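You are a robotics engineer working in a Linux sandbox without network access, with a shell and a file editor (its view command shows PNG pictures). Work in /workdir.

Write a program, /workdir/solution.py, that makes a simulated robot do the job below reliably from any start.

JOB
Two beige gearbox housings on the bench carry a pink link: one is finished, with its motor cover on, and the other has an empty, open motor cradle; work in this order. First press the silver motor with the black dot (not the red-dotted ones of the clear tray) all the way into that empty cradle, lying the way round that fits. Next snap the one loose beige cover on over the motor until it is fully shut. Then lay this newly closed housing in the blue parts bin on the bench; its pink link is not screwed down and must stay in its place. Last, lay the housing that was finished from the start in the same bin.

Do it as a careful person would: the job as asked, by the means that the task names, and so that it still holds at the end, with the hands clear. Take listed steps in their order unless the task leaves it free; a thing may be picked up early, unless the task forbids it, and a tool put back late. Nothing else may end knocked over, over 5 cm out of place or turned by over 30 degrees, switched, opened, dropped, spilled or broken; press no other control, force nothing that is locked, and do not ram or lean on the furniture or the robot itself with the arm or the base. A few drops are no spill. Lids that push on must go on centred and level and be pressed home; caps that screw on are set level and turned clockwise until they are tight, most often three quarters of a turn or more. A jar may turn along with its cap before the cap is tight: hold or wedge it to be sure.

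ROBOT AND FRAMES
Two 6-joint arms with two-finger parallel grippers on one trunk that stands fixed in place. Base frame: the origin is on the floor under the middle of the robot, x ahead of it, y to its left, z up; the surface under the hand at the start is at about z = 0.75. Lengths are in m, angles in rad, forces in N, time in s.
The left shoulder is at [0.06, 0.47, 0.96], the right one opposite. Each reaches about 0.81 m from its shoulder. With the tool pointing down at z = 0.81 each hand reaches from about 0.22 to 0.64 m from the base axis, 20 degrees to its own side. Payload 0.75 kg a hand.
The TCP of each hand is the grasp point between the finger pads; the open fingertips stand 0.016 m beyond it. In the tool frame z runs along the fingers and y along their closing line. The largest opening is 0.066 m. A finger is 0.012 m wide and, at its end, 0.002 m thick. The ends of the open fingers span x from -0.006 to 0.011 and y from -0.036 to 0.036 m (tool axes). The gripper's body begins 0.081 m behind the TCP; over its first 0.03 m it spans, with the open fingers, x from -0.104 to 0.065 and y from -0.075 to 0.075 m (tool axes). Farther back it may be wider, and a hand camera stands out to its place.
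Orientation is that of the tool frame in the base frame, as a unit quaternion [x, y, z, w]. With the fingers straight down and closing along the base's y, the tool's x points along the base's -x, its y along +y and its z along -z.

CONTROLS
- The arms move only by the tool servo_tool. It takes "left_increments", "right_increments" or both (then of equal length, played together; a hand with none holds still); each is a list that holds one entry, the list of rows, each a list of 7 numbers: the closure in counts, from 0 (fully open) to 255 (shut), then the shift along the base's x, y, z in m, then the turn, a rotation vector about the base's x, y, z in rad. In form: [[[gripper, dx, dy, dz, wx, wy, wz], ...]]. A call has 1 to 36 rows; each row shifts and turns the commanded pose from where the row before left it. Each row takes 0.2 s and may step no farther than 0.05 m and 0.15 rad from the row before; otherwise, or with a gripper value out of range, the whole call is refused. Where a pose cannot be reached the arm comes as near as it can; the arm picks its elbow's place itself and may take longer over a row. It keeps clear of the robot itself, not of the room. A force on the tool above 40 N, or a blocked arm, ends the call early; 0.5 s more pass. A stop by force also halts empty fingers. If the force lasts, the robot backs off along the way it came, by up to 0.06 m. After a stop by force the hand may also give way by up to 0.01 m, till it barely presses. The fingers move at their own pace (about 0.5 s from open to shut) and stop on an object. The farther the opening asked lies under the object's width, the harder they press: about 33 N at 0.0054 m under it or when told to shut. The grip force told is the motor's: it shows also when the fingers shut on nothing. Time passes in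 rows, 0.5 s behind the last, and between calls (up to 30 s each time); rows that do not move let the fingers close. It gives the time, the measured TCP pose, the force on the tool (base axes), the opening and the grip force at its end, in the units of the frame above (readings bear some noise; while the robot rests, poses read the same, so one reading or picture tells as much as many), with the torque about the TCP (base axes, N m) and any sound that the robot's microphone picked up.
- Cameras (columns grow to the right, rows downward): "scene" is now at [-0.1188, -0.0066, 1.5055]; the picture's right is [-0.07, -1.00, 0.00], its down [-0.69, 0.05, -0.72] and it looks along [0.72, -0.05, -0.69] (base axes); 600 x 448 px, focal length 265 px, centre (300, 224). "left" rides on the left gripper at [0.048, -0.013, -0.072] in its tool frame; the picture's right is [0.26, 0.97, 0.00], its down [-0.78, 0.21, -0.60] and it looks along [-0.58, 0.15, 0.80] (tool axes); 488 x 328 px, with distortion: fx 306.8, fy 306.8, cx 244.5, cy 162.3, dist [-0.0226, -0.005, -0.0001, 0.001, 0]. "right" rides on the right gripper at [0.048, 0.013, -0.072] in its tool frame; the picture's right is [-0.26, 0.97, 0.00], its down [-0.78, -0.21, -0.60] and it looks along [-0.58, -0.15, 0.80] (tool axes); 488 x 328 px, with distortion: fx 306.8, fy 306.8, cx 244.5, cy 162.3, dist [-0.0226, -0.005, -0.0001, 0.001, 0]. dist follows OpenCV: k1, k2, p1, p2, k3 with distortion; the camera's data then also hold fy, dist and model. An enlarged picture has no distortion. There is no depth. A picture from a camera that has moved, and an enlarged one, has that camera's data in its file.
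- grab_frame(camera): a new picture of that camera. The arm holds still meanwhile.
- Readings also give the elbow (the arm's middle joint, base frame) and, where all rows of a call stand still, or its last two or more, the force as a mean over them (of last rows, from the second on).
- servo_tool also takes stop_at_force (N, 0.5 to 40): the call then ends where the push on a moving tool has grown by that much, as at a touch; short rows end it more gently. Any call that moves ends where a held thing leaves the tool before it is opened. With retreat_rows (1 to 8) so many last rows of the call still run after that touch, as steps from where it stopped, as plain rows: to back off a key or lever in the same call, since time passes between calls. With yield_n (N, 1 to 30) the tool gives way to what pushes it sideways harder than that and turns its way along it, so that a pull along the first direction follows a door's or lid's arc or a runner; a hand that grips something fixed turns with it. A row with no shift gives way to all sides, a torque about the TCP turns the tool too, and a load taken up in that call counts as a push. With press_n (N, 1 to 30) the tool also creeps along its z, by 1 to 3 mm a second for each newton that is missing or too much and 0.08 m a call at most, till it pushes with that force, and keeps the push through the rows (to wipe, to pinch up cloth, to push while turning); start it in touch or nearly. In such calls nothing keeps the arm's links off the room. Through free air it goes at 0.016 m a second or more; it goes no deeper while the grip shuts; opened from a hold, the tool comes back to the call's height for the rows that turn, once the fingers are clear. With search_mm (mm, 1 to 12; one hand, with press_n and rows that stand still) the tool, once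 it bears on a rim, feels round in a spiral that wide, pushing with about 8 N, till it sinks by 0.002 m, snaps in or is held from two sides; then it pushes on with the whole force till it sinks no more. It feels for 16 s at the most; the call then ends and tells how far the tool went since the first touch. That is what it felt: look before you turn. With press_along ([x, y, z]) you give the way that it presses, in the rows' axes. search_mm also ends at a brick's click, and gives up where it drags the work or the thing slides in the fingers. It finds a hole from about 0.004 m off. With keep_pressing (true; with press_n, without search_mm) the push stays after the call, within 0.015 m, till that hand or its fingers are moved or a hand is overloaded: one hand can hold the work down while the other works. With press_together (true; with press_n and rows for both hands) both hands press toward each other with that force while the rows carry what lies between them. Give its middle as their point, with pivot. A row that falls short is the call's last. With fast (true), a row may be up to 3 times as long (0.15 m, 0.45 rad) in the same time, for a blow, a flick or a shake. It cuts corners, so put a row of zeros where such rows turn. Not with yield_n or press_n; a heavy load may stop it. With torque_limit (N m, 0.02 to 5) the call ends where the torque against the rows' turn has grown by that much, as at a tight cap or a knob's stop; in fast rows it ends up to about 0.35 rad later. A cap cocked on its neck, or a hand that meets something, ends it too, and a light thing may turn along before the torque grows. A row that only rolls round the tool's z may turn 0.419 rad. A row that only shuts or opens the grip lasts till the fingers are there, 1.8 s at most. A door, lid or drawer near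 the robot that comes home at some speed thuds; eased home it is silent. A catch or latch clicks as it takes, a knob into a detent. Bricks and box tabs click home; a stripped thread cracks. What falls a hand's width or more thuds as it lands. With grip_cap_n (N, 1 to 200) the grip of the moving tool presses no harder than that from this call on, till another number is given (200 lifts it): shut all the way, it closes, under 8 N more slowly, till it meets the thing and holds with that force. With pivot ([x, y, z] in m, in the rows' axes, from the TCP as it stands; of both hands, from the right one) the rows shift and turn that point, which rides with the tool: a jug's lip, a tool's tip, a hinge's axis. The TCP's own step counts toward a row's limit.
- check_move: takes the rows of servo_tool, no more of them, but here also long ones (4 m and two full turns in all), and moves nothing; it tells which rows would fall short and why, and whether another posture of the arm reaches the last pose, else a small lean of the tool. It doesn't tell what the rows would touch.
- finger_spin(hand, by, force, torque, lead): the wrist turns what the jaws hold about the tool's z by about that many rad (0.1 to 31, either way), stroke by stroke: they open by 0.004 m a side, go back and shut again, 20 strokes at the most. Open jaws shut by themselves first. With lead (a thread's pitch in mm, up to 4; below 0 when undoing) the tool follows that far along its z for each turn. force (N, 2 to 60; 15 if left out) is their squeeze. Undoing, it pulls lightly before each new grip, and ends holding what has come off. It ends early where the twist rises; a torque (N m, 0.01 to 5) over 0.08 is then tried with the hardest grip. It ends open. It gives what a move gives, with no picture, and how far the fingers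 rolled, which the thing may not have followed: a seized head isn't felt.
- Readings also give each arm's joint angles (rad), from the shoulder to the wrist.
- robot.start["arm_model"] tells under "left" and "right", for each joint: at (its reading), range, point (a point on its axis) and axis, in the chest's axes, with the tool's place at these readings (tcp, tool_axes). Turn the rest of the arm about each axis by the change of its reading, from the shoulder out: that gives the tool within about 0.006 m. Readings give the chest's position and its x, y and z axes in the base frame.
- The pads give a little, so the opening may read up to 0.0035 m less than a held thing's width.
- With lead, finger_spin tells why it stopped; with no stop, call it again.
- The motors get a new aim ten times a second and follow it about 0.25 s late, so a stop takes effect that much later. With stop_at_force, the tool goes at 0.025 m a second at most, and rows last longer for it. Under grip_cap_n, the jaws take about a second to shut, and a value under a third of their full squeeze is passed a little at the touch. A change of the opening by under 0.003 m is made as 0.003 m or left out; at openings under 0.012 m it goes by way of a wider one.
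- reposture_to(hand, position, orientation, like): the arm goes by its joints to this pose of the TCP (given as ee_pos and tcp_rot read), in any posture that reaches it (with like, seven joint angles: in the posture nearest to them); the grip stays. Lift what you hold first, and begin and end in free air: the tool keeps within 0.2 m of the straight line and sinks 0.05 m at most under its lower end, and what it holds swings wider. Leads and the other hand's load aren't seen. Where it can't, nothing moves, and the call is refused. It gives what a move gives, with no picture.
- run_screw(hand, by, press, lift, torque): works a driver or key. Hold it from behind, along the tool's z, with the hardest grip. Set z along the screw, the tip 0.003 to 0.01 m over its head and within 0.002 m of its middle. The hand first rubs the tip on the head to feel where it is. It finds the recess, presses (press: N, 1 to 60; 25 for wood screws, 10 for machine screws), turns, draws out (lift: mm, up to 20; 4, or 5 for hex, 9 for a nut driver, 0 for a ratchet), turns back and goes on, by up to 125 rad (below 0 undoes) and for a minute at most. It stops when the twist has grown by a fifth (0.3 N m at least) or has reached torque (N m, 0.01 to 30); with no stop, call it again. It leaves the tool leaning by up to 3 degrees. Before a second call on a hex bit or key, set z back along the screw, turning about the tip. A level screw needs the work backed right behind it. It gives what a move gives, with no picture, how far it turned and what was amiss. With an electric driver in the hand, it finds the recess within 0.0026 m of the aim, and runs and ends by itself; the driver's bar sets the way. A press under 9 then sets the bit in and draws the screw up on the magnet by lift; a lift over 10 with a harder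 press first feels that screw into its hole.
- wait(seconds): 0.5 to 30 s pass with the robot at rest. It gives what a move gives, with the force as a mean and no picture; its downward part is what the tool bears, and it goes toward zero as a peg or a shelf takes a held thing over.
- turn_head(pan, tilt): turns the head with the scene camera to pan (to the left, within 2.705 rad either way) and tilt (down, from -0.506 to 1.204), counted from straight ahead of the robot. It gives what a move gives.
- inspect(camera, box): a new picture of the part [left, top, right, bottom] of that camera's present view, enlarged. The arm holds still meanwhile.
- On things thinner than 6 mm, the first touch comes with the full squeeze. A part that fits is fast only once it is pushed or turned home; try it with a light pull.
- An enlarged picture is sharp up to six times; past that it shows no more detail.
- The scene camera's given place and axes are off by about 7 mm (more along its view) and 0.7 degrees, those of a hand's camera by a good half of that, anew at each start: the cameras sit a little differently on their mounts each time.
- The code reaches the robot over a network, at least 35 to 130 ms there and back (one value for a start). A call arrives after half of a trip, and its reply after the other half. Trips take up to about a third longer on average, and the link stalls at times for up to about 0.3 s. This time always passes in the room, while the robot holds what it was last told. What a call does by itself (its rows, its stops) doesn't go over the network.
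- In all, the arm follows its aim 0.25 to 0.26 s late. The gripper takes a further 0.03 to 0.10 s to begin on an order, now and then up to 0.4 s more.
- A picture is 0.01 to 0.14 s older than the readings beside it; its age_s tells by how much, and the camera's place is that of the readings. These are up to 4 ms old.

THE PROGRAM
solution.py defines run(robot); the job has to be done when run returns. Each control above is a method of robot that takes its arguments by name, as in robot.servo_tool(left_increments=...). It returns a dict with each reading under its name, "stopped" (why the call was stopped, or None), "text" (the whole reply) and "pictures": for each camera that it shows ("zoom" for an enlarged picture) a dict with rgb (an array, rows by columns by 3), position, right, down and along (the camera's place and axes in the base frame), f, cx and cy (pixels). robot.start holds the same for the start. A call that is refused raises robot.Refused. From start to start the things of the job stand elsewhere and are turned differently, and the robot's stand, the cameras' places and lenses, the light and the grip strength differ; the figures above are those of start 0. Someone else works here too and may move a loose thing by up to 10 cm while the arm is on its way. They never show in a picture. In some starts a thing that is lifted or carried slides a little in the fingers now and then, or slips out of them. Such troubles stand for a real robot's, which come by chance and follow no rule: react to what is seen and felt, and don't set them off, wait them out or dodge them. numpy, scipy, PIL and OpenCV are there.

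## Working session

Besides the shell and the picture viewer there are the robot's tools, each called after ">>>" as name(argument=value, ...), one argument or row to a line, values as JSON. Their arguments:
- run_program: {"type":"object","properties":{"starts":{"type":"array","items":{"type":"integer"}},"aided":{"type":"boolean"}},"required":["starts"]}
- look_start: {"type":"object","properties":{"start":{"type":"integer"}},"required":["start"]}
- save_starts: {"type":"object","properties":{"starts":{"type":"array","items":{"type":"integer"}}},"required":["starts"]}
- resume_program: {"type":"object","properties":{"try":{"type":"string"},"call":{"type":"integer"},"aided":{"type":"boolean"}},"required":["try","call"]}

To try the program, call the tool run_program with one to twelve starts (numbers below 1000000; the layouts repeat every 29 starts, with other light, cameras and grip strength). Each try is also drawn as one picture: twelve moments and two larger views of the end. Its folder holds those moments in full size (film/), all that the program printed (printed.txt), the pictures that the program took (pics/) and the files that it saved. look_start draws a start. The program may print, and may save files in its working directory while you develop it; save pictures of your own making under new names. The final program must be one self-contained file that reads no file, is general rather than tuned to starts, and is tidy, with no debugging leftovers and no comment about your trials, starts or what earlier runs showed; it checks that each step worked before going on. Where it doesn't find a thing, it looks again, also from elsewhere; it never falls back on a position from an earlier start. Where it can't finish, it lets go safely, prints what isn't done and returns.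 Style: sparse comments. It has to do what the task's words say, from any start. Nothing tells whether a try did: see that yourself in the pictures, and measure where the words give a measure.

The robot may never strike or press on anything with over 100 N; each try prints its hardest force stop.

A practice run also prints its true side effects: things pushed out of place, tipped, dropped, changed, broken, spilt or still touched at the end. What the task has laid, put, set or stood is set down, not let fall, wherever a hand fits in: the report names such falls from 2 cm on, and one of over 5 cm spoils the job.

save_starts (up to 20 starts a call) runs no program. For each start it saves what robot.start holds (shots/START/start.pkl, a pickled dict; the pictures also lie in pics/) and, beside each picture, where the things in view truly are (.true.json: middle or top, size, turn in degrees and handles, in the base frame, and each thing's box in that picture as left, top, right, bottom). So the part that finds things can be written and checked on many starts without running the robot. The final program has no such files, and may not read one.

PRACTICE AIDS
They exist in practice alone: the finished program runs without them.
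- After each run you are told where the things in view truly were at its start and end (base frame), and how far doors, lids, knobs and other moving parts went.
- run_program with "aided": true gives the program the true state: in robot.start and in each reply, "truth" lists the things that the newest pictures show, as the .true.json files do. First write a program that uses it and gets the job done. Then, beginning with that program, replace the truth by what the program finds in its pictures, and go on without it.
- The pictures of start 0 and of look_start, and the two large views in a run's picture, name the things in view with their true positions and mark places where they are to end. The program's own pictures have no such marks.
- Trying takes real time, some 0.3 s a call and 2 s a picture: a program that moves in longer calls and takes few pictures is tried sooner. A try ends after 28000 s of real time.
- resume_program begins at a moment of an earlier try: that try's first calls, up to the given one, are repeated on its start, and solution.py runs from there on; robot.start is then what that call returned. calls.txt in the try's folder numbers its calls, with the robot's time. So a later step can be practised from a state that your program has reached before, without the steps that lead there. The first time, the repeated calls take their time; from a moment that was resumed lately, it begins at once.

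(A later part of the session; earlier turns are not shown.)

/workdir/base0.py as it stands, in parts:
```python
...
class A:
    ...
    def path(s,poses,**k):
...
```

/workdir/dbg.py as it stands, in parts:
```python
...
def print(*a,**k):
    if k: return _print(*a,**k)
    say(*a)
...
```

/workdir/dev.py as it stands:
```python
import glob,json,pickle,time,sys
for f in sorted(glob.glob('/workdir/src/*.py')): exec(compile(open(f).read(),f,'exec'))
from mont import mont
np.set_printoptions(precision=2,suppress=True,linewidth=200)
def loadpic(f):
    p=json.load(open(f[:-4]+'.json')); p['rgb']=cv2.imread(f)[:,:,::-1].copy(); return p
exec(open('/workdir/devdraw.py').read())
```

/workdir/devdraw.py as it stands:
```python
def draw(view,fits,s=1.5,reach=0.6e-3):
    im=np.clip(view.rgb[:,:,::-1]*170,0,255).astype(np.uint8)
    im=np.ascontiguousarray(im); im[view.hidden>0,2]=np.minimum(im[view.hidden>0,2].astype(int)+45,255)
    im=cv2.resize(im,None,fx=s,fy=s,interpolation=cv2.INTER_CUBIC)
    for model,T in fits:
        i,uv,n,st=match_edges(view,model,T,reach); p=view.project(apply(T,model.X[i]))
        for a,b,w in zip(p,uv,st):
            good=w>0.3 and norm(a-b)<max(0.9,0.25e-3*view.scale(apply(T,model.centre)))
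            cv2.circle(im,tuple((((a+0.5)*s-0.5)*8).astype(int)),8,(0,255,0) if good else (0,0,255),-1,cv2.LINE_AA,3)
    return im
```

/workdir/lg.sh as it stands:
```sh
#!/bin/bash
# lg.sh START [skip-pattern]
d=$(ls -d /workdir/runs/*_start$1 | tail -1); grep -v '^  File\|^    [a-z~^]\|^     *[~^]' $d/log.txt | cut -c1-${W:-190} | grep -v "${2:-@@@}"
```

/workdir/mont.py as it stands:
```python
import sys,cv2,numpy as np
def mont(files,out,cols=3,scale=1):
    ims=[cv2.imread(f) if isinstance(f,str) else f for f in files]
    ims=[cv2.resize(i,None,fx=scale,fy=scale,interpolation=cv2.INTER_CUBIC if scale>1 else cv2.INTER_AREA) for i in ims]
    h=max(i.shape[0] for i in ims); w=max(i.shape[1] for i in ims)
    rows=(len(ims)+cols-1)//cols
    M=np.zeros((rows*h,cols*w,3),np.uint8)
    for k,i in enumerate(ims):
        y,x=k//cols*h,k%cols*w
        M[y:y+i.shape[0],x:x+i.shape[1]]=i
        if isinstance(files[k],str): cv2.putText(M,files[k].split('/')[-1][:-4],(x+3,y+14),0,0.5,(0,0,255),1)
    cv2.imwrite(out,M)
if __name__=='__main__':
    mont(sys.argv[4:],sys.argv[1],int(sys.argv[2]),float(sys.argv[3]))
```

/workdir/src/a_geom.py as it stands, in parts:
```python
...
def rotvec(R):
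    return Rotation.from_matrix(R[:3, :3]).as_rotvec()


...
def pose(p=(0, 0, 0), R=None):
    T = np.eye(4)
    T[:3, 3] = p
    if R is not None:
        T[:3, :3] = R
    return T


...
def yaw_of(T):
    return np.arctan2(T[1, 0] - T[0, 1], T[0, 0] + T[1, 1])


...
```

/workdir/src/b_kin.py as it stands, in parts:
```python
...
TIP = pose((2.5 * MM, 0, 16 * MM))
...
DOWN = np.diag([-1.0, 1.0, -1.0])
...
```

```bash
cd /workdir && cat src/f_things.py src/g_plan.py src/h_survey.py
```

```text
# ---------------------------------------------------------------- things, and the ways to hold them

TILTS = np.radians([0, 7, -7, 14, -14, 20, -20, 25, -25])


class Box:
    def __init__(self, T, bounds):
        corners = box_corners(*bounds)
        self.T, self.corners = T, apply(T, corners)
        self.inward = inv(T @ pose(corners.mean(0)))
        self.half = np.ptp(corners, axis=0) / 2

    def gap(self, points):
        return (np.abs(apply(self.inward, points)) - self.half).max(1).min()


class Grip:
    """The hand's pose in a thing's frame; width, opening and release are the fingers' gaps, in mm."""

    def __init__(self, point, closing, tilt, gaps, cost=0.0, lean=0.0):
        self.G = pose(np.array(point) * MM, rz(closing - np.pi / 2) @ rx(lean) @ ry(tilt) @ DOWN)
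        self.width, self.opening, self.release = np.array(gaps) * MM
        self.lean = lean
        self.cost = cost + (tilt / (0.2 if tilt > 0 else 0.14)) ** 2 + 6 * bool(lean)


def grips(point, closing, gaps, cost=0.0, leans=(0.0,), tilts=TILTS):
    return [Grip(point, closing + flip, tilt, gaps, cost, lean) for flip in (0, np.pi) for tilt in tilts for lean in leans]


class Thing:
    def __init__(self, name, model, bounds, holds=()):
        self.name, self.model, self.bounds, self.grips = name, model, bounds, holds
        self.T = self.charted = None
        self.seen, self.spurned = {}, []
        self.skin = np.vstack([box_corners(np.linspace(*bounds[0], 6), np.linspace(*bounds[1], 9), bounds[2])])

    def put(self, T, charted=False):
        self.T, self.charted, self.seen = T, T if charted else None, {}

    def boxes(self, T=None):
        return [Box(self.T if T is None else T, self.bounds)]


class Bin(Thing):
    def __init__(self):
        x, y = BIN_HALF
        walls = [((s * (x - 1.5), d), 0) for s in (-1, 1) for d in (-50, 0, 50)]
        walls += [((d, s * (y - 1.5)), np.pi / 2) for s in (-1, 1) for d in (-30, 0, 30)]
        super().__init__("blue bin", BIN, ((-x, x), (-y, y), (0, BIN_RIM)),
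                         [g for p, closing in walls for g in grips((*p, BIN_RIM - 16), closing, (BIN_WALL, 30, 24))])

    def boxes(self, T=None):
        (x, y), z = BIN_HALF, (0, BIN_RIM)
        return [Box(self.T if T is None else T, bounds) for s in (-1, 1) for bounds in
                (((s * x, s * (x - BIN_WALL)), (-y, y), z), ((-x, x), (s * y, s * (y - BIN_WALL)), z))]


def new_motor():
    return Thing("motor", MOTOR, ((-10, 10), (-20, 16), (0, 15)), grips((0, 0, 5.5), 0, (20, 32, 24), leans=(0, 0.2, -0.2)))


def new_cover():
    return Thing("cover", COVER, ((-27.5, 27.5), (-19.5, 17.6), (0, 12.5)), grips((0, -7, 6.5), 0, (52, 64, 59)))


def new_housing(name, model):
    return Thing(name, model, ((-26, 31.5), (-60, 60), (0, 22.3)),
                 grips((0, -11, 4.5), 0, (52, 64, 58)) + grips((10, -39, 12), np.pi / 2, (42, 50, 48), 6, tilts=TILTS[:5]))


# ---------------------------------------------------------------- choosing arm, grip and way

PLATFORM = Box(np.eye(4), ((-300, 168), (-800, 800), (500, 890)))
LIFTS = (32 * MM, 60 * MM, 95 * MM)


@functools.lru_cache(None)
def hand_points(width):
    half = width / MM / 2
    points = [(e * min(5 + 0.3 * back, 29), s * (half + t * min(2.3 + 0.34 * back, 25.5)), -back)
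              for back in range(0, 93, 4) for s in (-1, 1) for e, t in ((-1, 0), (1, 0), (-1, 1), (0, 1), (1, 1))]
    return np.vstack([np.array(points) * MM,
                      box_corners(np.linspace(-40, 20, 6), np.linspace(-75, 75, 13), [-92]),
                      box_corners((-40, 20), (-75, 0, 75), [-120]),
                      box_corners((37, 48, 62), (-25, -8, 8, 25), (-85, -105)),
                      box_corners(np.linspace(-115, -40, 7), (-30, 0, 30), [-110])])


def room(arm, T, width, boxes, load=None):
    """The arm's leeway at T, and the hand's distance from the given boxes and the robot's body."""
    q = arm.solve(T)
    if leeway(q) < 0:
        return -1, 0
    points = hand_points(width)
    gap = PLATFORM.gap(apply(forward(q, arm.side), points)) + 2 * MM
    points = apply(T, points if load is None else np.vstack([points, load]))
    return leeway(q), min([gap] + [box.gap(points) for box in boxes])


def effort(arm, T, width, boxes, above=0.04):
    play, gap = room(arm, T, width, boxes)
    if play < 0.1 or gap < 3 * MM or leeway(arm.solve(raised(T, above))) < 0.03:
        return np.inf
    return (max(0, 0.45 - play) / 0.14) ** 2 + (max(0, 12 * MM - gap) / (4 * MM)) ** 2


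def ways(A, B):
    """Level ways from one hand pose to another, turning either way round: on the go, first or last."""
    turn = yaw_of(B[:3, :3] @ A[:3, :3].T)
    far = norm((B - A)[:3, 3])
    for turn in (turn, turn - np.copysign(2 * np.pi, turn)):
        unturned = pose(B[:3, 3], rz(-turn) @ B[:3, :3])
        go, spin = far / 0.025, abs(turn) / 0.12
        for legs in ([(1, 1, max(go, spin))], [(0, 1, spin), (1, 1, go)], [(1, 0, go), (1, 1, spin)]):
            marks = [np.zeros(2)]
            for *end, rows in legs:
                marks += list(np.linspace(marks[-1], end, int(rows) + 2)[1:])
            yield [pose(blend(A, B, s)[:3, 3], rz(turn * r) @ blend(A, unturned, r)[:3, :3]) for s, r in marks]


def carry_path(arm, thing, hold, width, A, B, boxes):
    """Poses that take a held thing from A to above B, as low as what lies on the way allows."""
    load = apply(inv(hold), thing.skin)
    bare = inv(hold)
    for way in ways(A, B):
        joints = np.array([arm.solve(T) for T in way])
        if np.abs(np.diff(joints, axis=0)).max() > 1:
            continue
        lifts, path = list(LIFTS), []
        for T in way:
            while lifts:
                S = raised(T, BENCH + lifts[0] - (T @ bare)[2, 3])
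                play, gap = room(arm, S, width, boxes, load)
                if play > 0.02 and gap > (3 if T is way[0] or not lifts[1:] else 8) * MM:
                    break
                lifts.pop(0)
            if not lifts:
                break
            last = path[-1] if path else A
            rise = S[2, 3] - last[2, 3]
            if rise > 0.01:
                path += [raised(last, h) for h in np.linspace(0, rise, int(rise / 0.02) + 2)[1:]]
            path.append(S)
        else:
            return path
    return None


class Plan:
    def __init__(self, cost, arm, grip, goal):
        self.cost, self.arm, self.grip, self.goal = cost, arm, grip, goal


def holds(arms, thing, T, boxes):
    """The cost of each arm and grip that can take the thing from T."""
    costs = {(arm, grip): grip.cost + 5 * thing.spurned.count((arm, grip)) + effort(arm, T @ grip.G, grip.opening, boxes)
             for arm in arms for grip in thing.grips}
    return {key: cost for key, cost in costs.items() if cost < np.inf}


def direct(thing, T, takes, goals, boxes, on_the_way, above=0.04):
    """The cheapest plan that brings the thing from T to one of the goals in one grip."""
    plans = [Plan(cost + effort(arm, goal @ grip.G, grip.release, boxes, above)
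                  + 0.3 * norm(arm.solve(goal @ grip.G) - arm.solve(T @ grip.G)), arm, grip, goal)
             for (arm, grip), cost in takes.items() for goal in goals]
    for plan in sorted((p for p in plans if p.cost < np.inf), key=lambda p: p.cost)[:6]:
        G = plan.grip.G
        if carry_path(plan.arm, thing, G, plan.grip.width, T @ G, plan.goal @ G, on_the_way):
            return plan
    return None


# ---------------------------------------------------------------- finding things on the bench

CELL = 2 * MM
CELLS = np.dstack(np.meshgrid(np.arange(0.14, 0.8, CELL), np.arange(-0.5, 0.56, CELL), [BENCH + 0.008], indexing="ij"))
ALL_ROUND = np.radians(np.arange(0, 360, 8))
SLAB = box_corners((50, 153), (-700, 700), (870, 880))
LINK = np.array([(x, y, 17.5) for x, y in ((10.8, 15.5), (12.5, 14.5), (12.5, 16.5), (14.5, 15.5), (17, 10.3), (20.5, 8.7),
                                           (24.5, 9.7), (27.5, 13), (28.3, 17), (22, 22.3), (18, 20.5), (29.2, 23))]) * MM


def disc(radius):
    return cv2.getStructuringElement(cv2.MORPH_ELLIPSE, (2 * radius + 1,) * 2)


def tints(rgb):
    """Masks of the beige, pink and blue pixels."""
    hue, strength, value = cv2.split(cv2.cvtColor(np.ascontiguousarray(rgb, np.float32), cv2.COLOR_RGB2HSV))
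    lit = value > 0.12
    return (lit & (hue > 22) & (hue < 48) & (strength > 0.24), lit & ((hue > 330) | (hue < 10)) & (strength > 0.3),
            lit & (hue > 205) & (hue < 245) & (strength > 0.42))


def search(view, model, T, span, turns, firm, keep=3):
    coarse = model.step > 3
    reaches = (8, 5, 3, 2, 1.5) if coarse else (4, 2.5, 1.5, 0.9, 0.6, 0.5)
    starts = [T] + seek(view, model, T, span, turns, keep, 3 if coarse else 1)
    return max((fit([view], model, S, reaches, firm) for S in starts), key=lambda f: f.score)


class Chart:
    """The bench from above, as one view shows it."""

    def __init__(self, view):
        uv = view.project(CELLS)
        rgb = sample(view.rgb, uv)
        self.seen = view.shows(uv)
        self.beige, self.pink, self.blue = (m & self.seen for m in tints(rgb))
        self.grey = np.clip(100 * rgb.mean(2), 0, 255).astype(np.uint8)
        ground = np.maximum(cv2.medianBlur(self.grey, 31), 55).astype(np.float32)
        odd = (np.abs(self.grey / ground - 1) > 0.25) | (np.ptp(rgb, axis=2) > 0.2 * rgb.max(2))
        odd = cv2.morphologyEx((odd & self.seen).astype(np.uint8), cv2.MORPH_CLOSE, disc(2))
        self.odd = cv2.morphologyEx(odd, cv2.MORPH_OPEN, disc(2)) > 0

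    def blobs(self, mask, least, most):
        """Middles and cells of the patches with an area between least and most, in square mm."""
        n, labels, stats, _ = cv2.connectedComponentsWithStats(mask.astype(np.uint8))
        return [(CELLS[labels == k].mean(0), labels == k) for k in range(1, n) if least < 4 * stats[k, 4] < most]

    def places(self, model):
        """Where a thing of this kind may lie, likeliest first."""
        beige = cv2.morphologyEx((self.beige | self.pink).astype(np.uint8), cv2.MORPH_CLOSE, disc(1)) > 0
        if model is MOTOR:
            taken = cv2.dilate((beige | self.blue | ~self.seen).astype(np.uint8), disc(2)) > 0
            grey = cv2.medianBlur(np.where(taken, 0, self.grey), 3)
            spots = np.min([cv2.morphologyEx(grey, cv2.MORPH_BLACKHAT, shape)
                            for shape in (disc(11), np.ones((1, 27)), np.ones((27, 1)))], axis=0) * ~taken
            spots = cv2.GaussianBlur(np.maximum(spots.astype(np.float32) - 12, 0), (0, 0), 3.5)
            peaks = (spots == cv2.dilate(spots, disc(9))) & (spots > 2) & (CELLS[..., 0] < 0.62)
            return list(CELLS[peaks][np.argsort(-(spots * (0.7 - CELLS[..., 0]))[peaks])])
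        if model is BIN:
            places = [p - (0.03, 0, 0) for p, _ in self.blobs(self.blue, 12000, 90000)]
        elif model is COVER:
            places = [p for p, cells in self.blobs(beige, 600, 4200) if self.beige[cells].mean() > 0.6]
        else:
            around = cv2.blur(self.beige.astype(np.float32), (25, 25))
            edge = cv2.dilate((~self.seen).astype(np.uint8), disc(3)) > 0
            places = [p for p, cells in self.blobs(cv2.dilate(self.pink.astype(np.uint8), disc(2)), 150, 1200)
                      if around[cells].mean() > 0.2]
            places += [p for p, cells in self.blobs(beige, 1500, 12000)
                       if edge[cells].any() and p[0] < 0.3 and self.pink[cells].sum() < 10]
        return sorted(places, key=lambda p: norm(p - (0.3, 0, BENCH)))

    def patch(self, corners, margin):
        mask = np.zeros(self.odd.shape, np.uint8)
        outline = cv2.convexHull(((corners[:, :2] - CELLS[0, 0, :2]) / CELL)[:, ::-1].round().astype(np.int32))
        cv2.fillConvexPoly(mask, outline, 1)
        cv2.polylines(mask, [outline], True, 1, max(1, int(2 * margin / CELL)))
        return mask > 0

    def bare(self, corners, margin, besides):
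        """Whether the bench is seen to be empty there, but for the given boxes."""
        taken = (self.odd | ~self.seen) & self.patch(corners, margin)
        for box in besides if taken.any() else ():
            taken &= ~self.patch(box.corners, 0.02)
        return taken.sum() < 10


def reddish(view, X):
    """The share of the points that look red or pink; None where too few of them are in view."""
    colours = view.colour(X)
    return tints(colours[None])[1].mean() if len(colours) > len(X) / 3 else None


def marked_right(view, thing, T):
    """The motor's dot is not red, and a housing has its pink link."""
    if thing.model is MOTOR:
        return (reddish(view, apply(T, arc(0, 4.08, 15, 1.5) * MM)) or 0) < 0.5
    share = reddish(view, apply(T, LINK)) if thing.model in (HOUSING_OPEN, HOUSING_SHUT) else None
    return share is None or share > 0.3


class Scout:
    def __init__(self, rig):
        self.rig = rig
        self.chart = self.camera = self.white = self.pan = None

    def aim(self, pan, tilt):
        self.rig.call("turn_head", pan=pan, tilt=tilt)
        view = View(self.rig.robot.grab_frame(camera="scene")["pictures"]["scene"])
        self.camera, self.pan = Camera(view.T, view.f, view.c, view.size), pan

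    def zoom(self, points, margin):
        view = View(self.rig.enlarged("scene", self.camera, points, margin, 6), white=self.white)
        self.white = view.white
        return view.without([SLAB])

    def overview(self):
        view = self.zoom(box_corners((190, 740), (-400, 480), [750]), 0)
        self.chart = Chart(view)
        return view

    def identify(self, thing, view, others, enlarge):
        hulls = [apply(other.T, other.model.hull) for other in others]
        view = view.without(hulls, 2 * MM)
        places = Chart(view).places(thing.model)[:6]
        if thing.T is not None:
            places.sort(key=lambda p: norm(p - thing.T[:3, 3]))
        big = thing.model is BIN
        for place in places:
            close = self.zoom(place[None], 0.19 if big else 0.08).without(hulls) if enlarge else view
            found = search(close, thing.model, lying(*place[:2], 0), 0.05 if big else 0.04, ALL_ROUND[:23 if big else None],
                           (20, 20, 0.3 if enlarge else 3, 0.02, 0.02, 0.5), 4)
            rival = {HOUSING_OPEN: HOUSING_SHUT, HOUSING_SHUT: HOUSING_OPEN}.get(thing.model)
            if rival and fit([close], rival, found.T, (0.9, 0.6), (1, 1, 0.3, 0.01, 0.01, 0.01)).score > found.score:
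                continue
            if found.score > (0.45 if big else 0.62) and found.count > 120 and marked_right(close, thing, found.T):
                thing.put(levelled(found.T), charted=enlarge)
                return True
        return False

    def outlooks(self):
        """Views of the bench: the head's usual one, then with the head turned, then from the hands."""
        for arm in self.rig.arms:
            arm.park()
        if self.pan != 0.05:
            self.aim(0.05, 0.7)
        yield self.overview(), True
        for pan in (0.5, -0.4):
            self.aim(pan, 0.62)
            yield self.zoom(box_corners((190, 800), (-500, 560), [750]), 0), True
        for arm in self.rig.arms:
            for x, y in itertools.product((0.26, 0.36), (0.3, 0.17, 0.04)):
                arm.spread(OPEN)
                arm.travel(pose((x, -y * arm.side, BENCH + 0.15), ry(0.1) @ DOWN))
                yield arm.look(), False
            arm.park()

    def survey(self, things):
        missing, found = list(things), []
        for view, enlarge in self.outlooks():
            for thing in list(missing):
                if self.identify(thing, view, found, enlarge):
                    missing.remove(thing)
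                    found.append(thing)
            if not missing:
                return
        raise Trouble(f"the {missing[0].name} is not to be seen")
```

```bash
cd /workdir && cat src/i_job.py; cat show.py; ./lg.sh 21 | tail -50
```

```text
# ---------------------------------------------------------------- handling

SLIGHT_TURNS = np.radians(np.arange(-12, 13, 4))


class Hands:
    def __init__(self, robot):
        self.rig = Rig(robot)
        self.scout = Scout(self.rig)
        self.arms = []
        self.motor, self.cover, self.bin = new_motor(), new_cover(), Bin()
        self.fresh = new_housing("housing with the loose link", HOUSING_OPEN)
        self.finished = new_housing("finished housing", HOUSING_SHUT)
        self.loose = [self.bin, self.fresh, self.finished, self.cover, self.motor]
        self.stowed, self.keep_free = [], []

    def boxes(self, *besides):
        return [box for thing in self.loose + self.stowed if thing not in besides for box in thing.boxes()]

    def load_hull(self, arm):
        return [apply(arm.now() @ inv(arm.hold), box_corners(*arm.load.bounds))] if arm.load else []

    def sight(self, arm, thing, span=5 * MM, view=None):
        """Measures a thing that lies flat, and lets the arm learn from it."""
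        wide = span > 0.01
        view = view or arm.look(apply(thing.T, thing.model.hull), span)
        view = view.without(self.load_hull(arm))
        firm = (20, 20, 2, 0.02, 0.02, 0.5) if arm in self.arms else (20, 20, 20, 0.2, 0.2, 0.5)
        found = search(view, thing.model, thing.T, span, SLIGHT_TURNS if wide else [0], firm)
        if found.score < 0.6 and wide and thing is not self.bin:
            found = search(view, thing.model, thing.T, span, ALL_ROUND, firm)
        if found.score < 0.55 or found.count < 30 or not marked_right(view, thing, found.T):
            raise Trouble(f"the {thing.name} is not where it was")
        before = thing.seen.get(arm, thing.charted)
        if apart(found.T, thing.T)[0] > 0.01 and arm in self.arms:
            thing.put(found.T)
            before = None
        level = BENCH + BIN_FLOOR * MM * (thing in self.stowed)
        T = arm.learn(found.T, level, before, 0.3 if thing in (self.motor, self.bin) else 1)
        thing.seen[arm] = len(arm.sightings) - 1
        middle = pose(thing.model.centre)
        thing.T = pose((T @ middle)[:3, 3], rz(yaw_of(T))) @ inv(middle)
        return T

    def true_up(self, arm):
        """Looks at a housing from several sides, to learn the arm's offsets."""
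        def stands(thing):
            poses = [pose(thing.T[:3, 3] + UP * 0.01, rz(yaw) @ ry(tilt) @ DOWN) @ pose((0.028, 0, -0.06))
                     for yaw in np.radians(np.arange(0, 360, 30)) for tilt in (0, 0.4, -0.25)]
            return [T for T in poses if np.all(np.array(room(arm, T, OPEN, self.boxes())) > (0.2, 0.02))]

        thing = max((self.fresh, self.finished), key=lambda t: len(stands(t)))
        poses = stands(thing)
        if len(poses) < 4:
            return
        marks = np.array([arm.solve(T) for T in poses]) * [1, 1, 1, 1, 1, 0.15]
        chosen = [int(np.argmin(np.linalg.norm(marks - marks.mean(0), axis=1)))]
        while len(chosen) < 4:
            chosen.append(int(np.linalg.norm(marks[:, None] - marks[chosen], axis=2).min(1).argmax()))
        arm.spread(OPEN)
        for k in sorted(chosen, key=lambda k: -marks[k, 5]):
            arm.travel(poses[k])
            self.sight(arm, thing, 0.035)
        self.arms.append(arm)

    def use(self, arm):
        for other in self.rig.arms:
            if other is not arm:
                other.park()
        return arm

    def vantage(self, arm, H, width):
        for back in ((20, 0, -45), (10, 0, -45), (0, 0, -45)):
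            T = H @ pose(np.array(back) * MM)
            if T[2, 3] > H[2, 3] + 0.03 and np.all(np.array(room(arm, T, width, self.boxes())) > (0.05, 6 * MM)):
                return T
        return raised(H, 0.04)

    def spots(self, thing):
        """Free places on the bench, nearest first."""
        others = self.boxes(thing) + self.keep_free
        spots = [lying(x, y, yaw) for x in (0.29, 0.33, 0.37) for y in np.arange(-0.2, 0.21, 0.05)
                 for yaw in np.radians(np.arange(0, 360, 30))]
        for S in sorted(spots, key=lambda S: apart(S, thing.T) @ np.array([1, 0.03])):
            skin = apply(S, thing.skin)
            if min(box.gap(skin) for box in others) > 0.025 and self.scout.chart.bare(skin, 0.02, thing.boxes()):
                yield S

    def detour(self, thing, takes, worth):
        """The best plan that brings a thing to a free spot; worth gives the cost of going on from there."""
        boxes, best, tried = self.boxes(thing), None, 0
        for S in self.spots(thing):
            plan = direct(thing, thing.T, takes, [S], boxes, boxes)
            if plan and (best is None or plan.cost < best.cost):
                plan.cost += worth(S) + 10 * apart(S, thing.T)[0]
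                if plan.cost < (best.cost if best else np.inf):
                    best = plan
            tried += best is not None
            if tried > 60 or best and best.cost < 2:
                break
        return best

    def route(self, thing, goals, onto=None):
        """A plan for the next leg: straight to a goal, or by way of a free spot for a better grip."""
        boxes, there = self.boxes(thing), self.boxes(thing, onto)
        above = 0.04 if onto else LIFTS[-1]
        takes = holds(self.arms, thing, thing.T, boxes)

        def onward(S, takes=None):
            takes = holds(self.arms, thing, S, boxes) if takes is None else takes
            return direct(thing, S, {k: c for k, c in takes.items() if not k[1].lean}, goals, there, boxes, above)

        plan = onward(thing.T, takes)
        if plan is None or plan.cost > 9:
            other = self.detour(thing, takes, lambda S: getattr(onward(S), "cost", np.inf))
            if other and (plan is None or other.cost + 5 < plan.cost):
                return other, False
        return plan, True

    def take(self, thing, planner):
        """Picks the thing up as the planner says, planning anew whenever it is seen to lie otherwise."""
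        for _ in range(4):
            plan, last = planner()
            if plan is None:
                raise Trouble(f"there is no way to move the {thing.name}")
            arm, grip, planned = self.use(plan.arm), plan.grip, thing.T
            arm.spread(grip.opening)
            arm.travel(self.vantage(arm, thing.T @ grip.G, grip.opening))
            self.sight(arm, thing, 0.03)
            shift, turn = apart(planned, thing.T)
            if shift < 0.008 and turn < 0.1 and effort(arm, thing.T @ grip.G, grip.opening, self.boxes(thing)) < np.inf:
                break
        else:
            raise Trouble(f"the {thing.name} does not stay in reach")
        thing.spurned.append((arm, grip))
        over = (thing.bounds[2][1] + 4) * MM - grip.G[2, 3]
        arm.move(raised(thing.T @ grip.G, over), within=1.5 * MM)
        self.sight(arm, thing)
        arm.settle(raised(thing.T @ grip.G, over), 1.2 * MM)
        arm.move(thing.T @ grip.G, pace=0.012, within=0.8 * MM)
        arm.squeeze(25)
        if not -4.5 * MM < arm.sense("width") - grip.width < 2 * MM:
            arm.let_go(grip.opening)
            raise Trouble(f"the fingers missed the {thing.name}")
        arm.load, arm.hold, arm.grip = thing, inv(thing.T) @ arm.now(), grip
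        thing.spurned.pop()
        return plan, last

    def feel(self, arm, view=None):
        """Measures how the held thing sits in the fingers."""
        thing, here = arm.load, arm.now()
        T = here @ inv(arm.hold)
        view = view or arm.look(apply(T, thing.model.hull))
        firm = (5, 5, 3, 0.1, 0.05, 0.05)
        found = fit([view], thing.model, T, firm=firm)
        if found.score < 0.7:
            across = T[:3, :3].T @ here[:3, 1]
            starts = [T @ pose(arm.hold[:3, 3] + d * np.cross(across, UP) - UP * h, rot(a * across)) @ pose(-arm.hold[:3, 3])
                      for d in (-0.004, 0, 0.004) for h in (0, 0.003) for a in (-0.3, -0.12, 0, 0.12, 0.3)]
            found = max([found] + [fit([view], thing.model, S, (4, 2.5, 1.5, 0.9, 0.6, 0.5), firm) for S in starts],
                        key=lambda f: f.score)
        if found.score < 0.45:
            raise Trouble(f"the {thing.name} does not sit right in the fingers")
        arm.hold = inv(found.T) @ here

    def carry(self, arm, goal):
        thing = arm.load
        path = carry_path(arm, thing, arm.hold, arm.grip.width, arm.now(), goal @ arm.hold, self.boxes(thing))
        if path is None:
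            raise Trouble(f"there is no clear way for the {thing.name}")
        arm.follow(path)
        arm.settle(path[-1], 3 * MM)

    def lay(self, arm, goal):
        thing, up = arm.load, arm.now()[2, 3]
        H = goal @ arm.hold
        arm.move(shifted(H, UP * (up - H[2, 3])), within=1.5 * MM)
        arm.move(raised(H, 8 * MM), pace=0.018, within=1.2 * MM)
        arm.move(raised(H, -1.5 * MM), pace=0.005, free=False)
        arm.let_go(arm.grip.release)
        thing.put(goal)
        arm.move(shifted(H, UP * (up - H[2, 3])), pace=0.02)

    def shift(self, thing, worth):
        """Moves a thing to the free spot that is worth most."""
        def planner():
            return self.detour(thing, holds(self.arms, thing, thing.T, self.boxes(thing)), worth), False

        self.leg(*self.take(thing, planner))

    def leg(self, plan, last):
        self.carry(plan.arm, plan.goal)
        if not last:
            self.feel(plan.arm)
            self.lay(plan.arm, plan.goal)

    def bring(self, thing, goals, onto=None):
        """Leaves the thing hanging in a hand above one of the goals."""
        for _ in range(4):
            plan, last = self.take(thing, lambda: self.route(thing, goals, onto))
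            self.leg(plan, last)
            if last:
                return plan.arm, plan.goal
        raise Trouble(f"the {thing.name} does not get to its place")
import sys; sys.path.insert(0,'/workdir')
from dev import *
import glob as G
run=sorted(G.glob('/workdir/runs/*_start'+sys.argv[1]))[-1] if '_' not in sys.argv[1] else '/workdir/runs/'+sys.argv[1]
L=pickle.load(open(run+'/log.pkl','rb')); ims=[]; raw='raw' in sys.argv; a=[x for x in sys.argv[2:] if x!='raw']; s=float(a[0])
for k in a[1:]:
  for n in (range(int(k.split('-')[0]),int(k.split('-')[1])+1) if '-' in k else [int(k)]):
    r=L['views'][n]; v=View(r,r['T'],r['white']); fits=[]
    for name,(T,sc,c,h) in r['fits'].items():
        if name in globals() and not raw: fits.append((globals()[name],T)); v.hidden=np.unpackbits(h)[:v.hidden.size].reshape(v.hidden.shape) if len(fits)==1 else v.hidden&np.unpackbits(h)[:v.hidden.size].reshape(v.hidden.shape)
    im=draw(v,fits,s); cv2.putText(im,str(n),(4,18),0,0.6,(0,255,255),2); ims.append(im)
mont(ims,'/workdir/v/a.png',min(len(ims),max(1,int(1600/ims[0].shape[1]))),1)
left_grip_force: 0.0
left_joint angles: [-0.019, -0.297, 0.0, 2.32, -0.012, 1.114, -0.824]
left_elbow: [0.0291, 0.469, 1.264]
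right_ee_pos: [0.2929, -0.1712, 0.7671]
right_tcp_rot: [-0.637, 0.77, -0.035, 0.021]
right_force: [-1.9, -6.8, 20.3]
right_mean force: [-2.27, -5.66, 19.73]
right_ft_torque: [-0.06, 0.19, 0.0]
right_width: 0.0051
right_grip_force: 0.1
right_joint angles: [0.949, 0.466, 0.0, 2.005, -0.129, 0.651, -0.332]
right_elbow: [0.169, -0.3169, 1.2009]
right joints allow a turn about the tool's z of: [3.316, -2.618]
chest position: [-0.0002, -0.0002, 0.9601]
chest axes: [[1.0, 0.0, 0.0002], [0.0, 1.0, 0.0], [-0.0002, 0.0, 1.0]]
head pan, tilt: [0.051, 0.7]
 177.8    rests 0.12 0.05 [5.62 4.68 5.51] [  1.4   2.6 -11.1]
 193.9 !! stopped in row 9 (right hand): the force on the tool passed its limit at 51 N (the readings are from after the stop); the commanded pose is now the measured one []
 193.9 the right arm stopped: stopped in row 9 (right hand): the force on the tool passed its limit at 51 N (the readings are from after the stop); the commanded pose is now the measured one
 198.0 identify blue bin True (512.1 -72.2 750.0 | 88.9 t0.0) v33 BIN 0.68/301 
 198.0 identify housing with the loose link False  v35 HOUSING_OPEN 0.57/505 HOUSING_SHUT 0.89/474 
 198.0 identify finished housing True (304.3 97.5 750.0 | 178.1 t0.0) v36 HOUSING_SHUT 0.91/474 HOUSING_OPEN 0.58/505 
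 198.0 identify cover True (361.9 41.1 750.0 | 89.3 t0.0) v37 COVER 0.97/343 
 198.0 identify motor False  v42 MOTOR 0.28/300 cpu 7.4
 211.4 identify housing with the loose link False  v45 HOUSING_OPEN 0.76/431 HOUSING_SHUT 0.47/430 
 211.4 identify motor False  v51 MOTOR 0.24/300 cpu 14.3
 230.0 identify housing with the loose link False  v54 HOUSING_OPEN 0.83/461 HOUSING_SHUT 0.54/444 
 230.0 identify motor False  v59 MOTOR 0.24/278 cpu 7.5
 243.4 identify housing with the loose link False  v60  
 243.4 identify motor False  v60  
 245.7 identify housing with the loose link True (245.6 -147.9 750.0 | 157.9 t0.0) v61 HOUSING_OPEN 0.81/263 HOUSING_SHUT 0.45/289 
 245.7 identify motor False  v61 HOUSING_OPEN 0.81/263 HOUSING_SHUT 0.45/289 
 249.5 identify motor False  v62  
 252.8 identify motor False  v63 MOTOR 0.49/278 
 256.0 identify motor False  v64 MOTOR 0.41/256 
 259.4 identify motor False  v65  
 267.7 identify motor False  v66 MOTOR 0.41/260 cpu 4.4
 274.3 identify motor False  v67 MOTOR 0.47/291 cpu 3.1
 279.6 identify motor False  v68  
 282.9 identify motor False  v69 MOTOR 0.39/275 cpu 5.3
 290.4 identify motor False  v70 MOTOR 0.49/305 cpu 4.2
 297.1 identify motor False  v71  
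 301.6 Traceback (most recent call last):
<run_path>.Trouble: the right arm stopped: stopped in row 9 (right hand): the force on the tool passed its limit at 51 N (the readings are from after the stop); the commanded pose is now the

During handling of the above exception, another exception occurred:

Traceback (most recent call last):
<run_path>.Trouble: the motor is not to be seen
```

```bash
cd /workdir && ./lg.sh 21 '^right_\|^left_\|^chest\|^head\|^right j\|^left j' | head -70 | tail -52; ls runs | tail -5; ls runs/$(ls runs | tail -1)
```

```text
 102.6 take motor width 0.0186 hold (-0.2 0.0 6.0 | 98.2 t0.0) 
 108.3 feel [0.06 0.17 0.37] [-0.62  0.18  0.01] v23 MOTOR 0.83/209 
 108.3 sight right housing  (268.2 -145.5 749.9 | 170.5 t0.4) v23 MOTOR 0.83/209 HOUSING_OPEN 0.82/217 
 108.3    off [ 1.87  0.29 28.66] [ 0.4 -0.4 -0.6]
 115.2 feel [0.15 0.2  0.41] [-0.65 -0.32  0.13] v24 MOTOR 0.86/207 
 115.2 sight right housing  (268.3 -145.3 749.9 | 170.4 t0.3) v24 MOTOR 0.86/207 HOUSING_OPEN 0.82/194 
 115.2    off [ 0.   -0.36 11.33] [-0.   0.5 -0.2]
 115.2 feel [0.14 0.02 0.18] [-0.9  -0.43  0.07] v25 MOTOR 0.85/207 
 115.2 sight right housing  (268.2 -145.3 750.0 | 170.4 t0.3) v25 MOTOR 0.85/207 HOUSING_OPEN 0.84/193 
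 115.2    off [-0.03 -0.16 11.51] [ 0.3  0.8 -0.2]
 121.8 feel [ 0.09  0.07 -0.44] [ 3.61 -0.84 -0.13] v26 MOTOR 0.86/208 
 121.8 sight right housing  (268.5 -144.8 750.0 | 170.6 t0.4) v26 MOTOR 0.86/208 HOUSING_OPEN 0.83/187 
 121.8    off [-0.25 -1.    8.93] [-4.8  0.7 -0. ]
 129.3 feel [ 0.04  0.28 -1.42] [11.38 -1.26  0.1 ] v27 MOTOR 0.83/208 
 129.3 sight right housing  (269.0 -144.5 750.0 | 170.4 t0.2) v27 MOTOR 0.83/208 HOUSING_OPEN 0.82/177 
 129.3    off [-0.22 -0.83  8.24] [-7.9  0.2 -0.1]
 136.8 feel [ 0.08  0.53 -1.6 ] [15.04 -1.66  0.08] v28 MOTOR 0.85/204 
 136.8 sight right housing  (269.6 -143.9 750.1 | 170.5 t0.2) v28 MOTOR 0.85/204 HOUSING_OPEN 0.82/167 
 136.8    off [-0.32 -1.03  8.71] [-3.9  0.5 -0.1]
 143.7 feel [ 0.05  0.66 -1.6 ] [16.74 -1.74  0.12] v29 MOTOR 0.88/209 
 143.7 sight right housing  (269.7 -143.8 749.8 | 170.6 t0.2) v29 MOTOR 0.88/209 HOUSING_OPEN 0.81/143 
 143.7    off [-0.32 -1.22  9.21] [-1.9  0.2 -0.1]
 155.0    rests 0.1 0.07 [-0.24 -0.55  4.5 ] [ 1.5  4.2 -2.9]
 173.3 time: 173.3
 174.6 time: 174.6
 177.8    rests 0.12 0.05 [5.62 4.68 5.51] [  1.4   2.6 -11.1]
 193.9 !! stopped in row 9 (right hand): the force on the tool passed its limit at 51 N (the readings are from after the stop); the commanded pose is now the measured one []
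 193.9 the right arm stopped: stopped in row 9 (right hand): the force on the tool passed its limit at 51 N (the readings are from after the stop); the commanded pose is now the measured one
 198.0 identify blue bin True (512.1 -72.2 750.0 | 88.9 t0.0) v33 BIN 0.68/301 
 198.0 identify housing with the loose link False  v35 HOUSING_OPEN 0.57/505 HOUSING_SHUT 0.89/474 
 198.0 identify finished housing True (304.3 97.5 750.0 | 178.1 t0.0) v36 HOUSING_SHUT 0.91/474 HOUSING_OPEN 0.58/505 
 198.0 identify cover True (361.9 41.1 750.0 | 89.3 t0.0) v37 COVER 0.97/343 
 198.0 identify motor False  v42 MOTOR 0.28/300 cpu 7.4
 211.4 identify housing with the loose link False  v45 HOUSING_OPEN 0.76/431 HOUSING_SHUT 0.47/430 
 211.4 identify motor False  v51 MOTOR 0.24/300 cpu 14.3
 230.0 identify housing with the loose link False  v54 HOUSING_OPEN 0.83/461 HOUSING_SHUT 0.54/444 
 230.0 identify motor False  v59 MOTOR 0.24/278 cpu 7.5
 243.4 identify housing with the loose link False  v60  
 243.4 identify motor False  v60  
 245.7 identify housing with the loose link True (245.6 -147.9 750.0 | 157.9 t0.0) v61 HOUSING_OPEN 0.81/263 HOUSING_SHUT 0.45/289 
 245.7 identify motor False  v61 HOUSING_OPEN 0.81/263 HOUSING_SHUT 0.45/289 
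 249.5 identify motor False  v62  
 252.8 identify motor False  v63 MOTOR 0.49/278 
 256.0 identify motor False  v64 MOTOR 0.41/256 
 259.4 identify motor False  v65  
 267.7 identify motor False  v66 MOTOR 0.41/260 cpu 4.4
 274.3 identify motor False  v67 MOTOR 0.47/291 cpu 3.1
 279.6 identify motor False  v68  
 282.9 identify motor False  v69 MOTOR 0.39/275 cpu 5.3
 290.4 identify motor False  v70 MOTOR 0.49/305 cpu 4.2
 297.1 identify motor False  v71  
 301.6 Traceback (most recent call last):
015_start10
016_start1
016_start21
017_start1
017_start21
calls.txt
film
film.png
log.pkl
log.txt
pics
printed.txt
solution.py
```

```bash
cd /workdir && python3 show.py 21 1.0 25 29 30 31 raw
```

```text
(no output)
```

View /workdir/v/a.png

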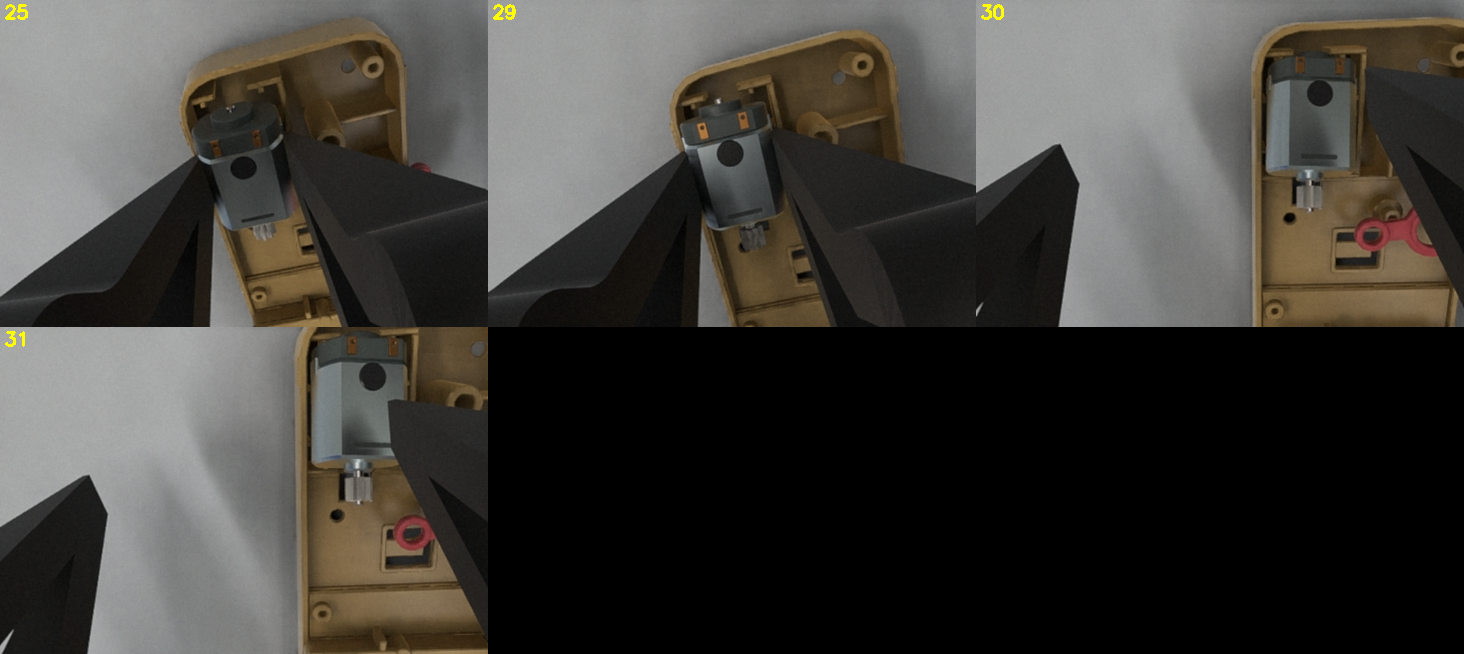

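```bash
cd /workdir && cat > cl.py <<'EOF'
import sys,pickle,glob,numpy as np
sys.path.insert(0,'/workdir')
from dev import *
np.set_printoptions(precision=1,suppress=True,linewidth=200)
run=sorted(glob.glob('/workdir/runs/*_start'+sys.argv[1]))[-1] if '_' not in sys.argv[1] else '/workdir/runs/'+sys.argv[1]
L=pickle.load(open(run+'/log.pkl','rb')); t0,t1=map(float,sys.argv[2:4])
for n,(c,k,r,aims) in enumerate(L['calls']):
    if t0<=r['time']<=t1 and c=='servo_tool':
        nm='left' if 'left_increments' in k else 'right'; rows=k[nm+'_increments'][0]
        T=pose(r[nm+'_ee_pos'],Rotation.from_quat(r[nm+'_tcp_rot']).as_matrix())@TIP; A=aims[nm=='left']
        print(n,'%.1f'%r['time'],nm[0],len(rows),'g',rows[0][0],'tip',T[:3,3]*1e3,'%.1f'%np.degrees(yaw_of(T@DOWN)),'aim-tip',(A-T)[:3,3]*1e3,np.degrees(rotvec(A[:3,:3]@T[:3,:3].T)),'F',np.array(r[nm+'_force']),'w %.1f'%(r[nm+'_width']*1e3),{a:b for a,b in k.items() if 'incr' not in a} or '',r['stopped'] or '')
        if len(sys.argv)>4: print('    ',[l for l in r['text'].split('\n') if not l.startswith(('left','right','chest','head','time'))])
EOF
python3 cl.py 21 108 195 t
```

```text
Traceback (most recent call last):
  File "/workdir/cl.py", line 11, in <module>
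    print(n,'%.1f'%r['time'],nm[0],len(rows),'g',rows[0][0],'tip',T[:3,3]*1e3,'%.1f'%np.degrees(yaw_of(T@DOWN)),'aim-tip',(A-T)[:3,3]*1e3,np.degrees(rotvec(A[:3,:3]@T[:3,:3].T)),'F',np.array(r[nm+'_force']),'w %.1f'%(r[nm+'_width']*1e3),{a:b for a,b in k.items() if 'incr' not in a} or '',r['stopped'] or '')
                                                                                                       ~^~~~~
ValueError: matmul: Input operand 1 has a mismatch in its core dimension 0, with gufunc signature (n?,k),(k,m?)->(n?,m?) (size 3 is different from 4)
```

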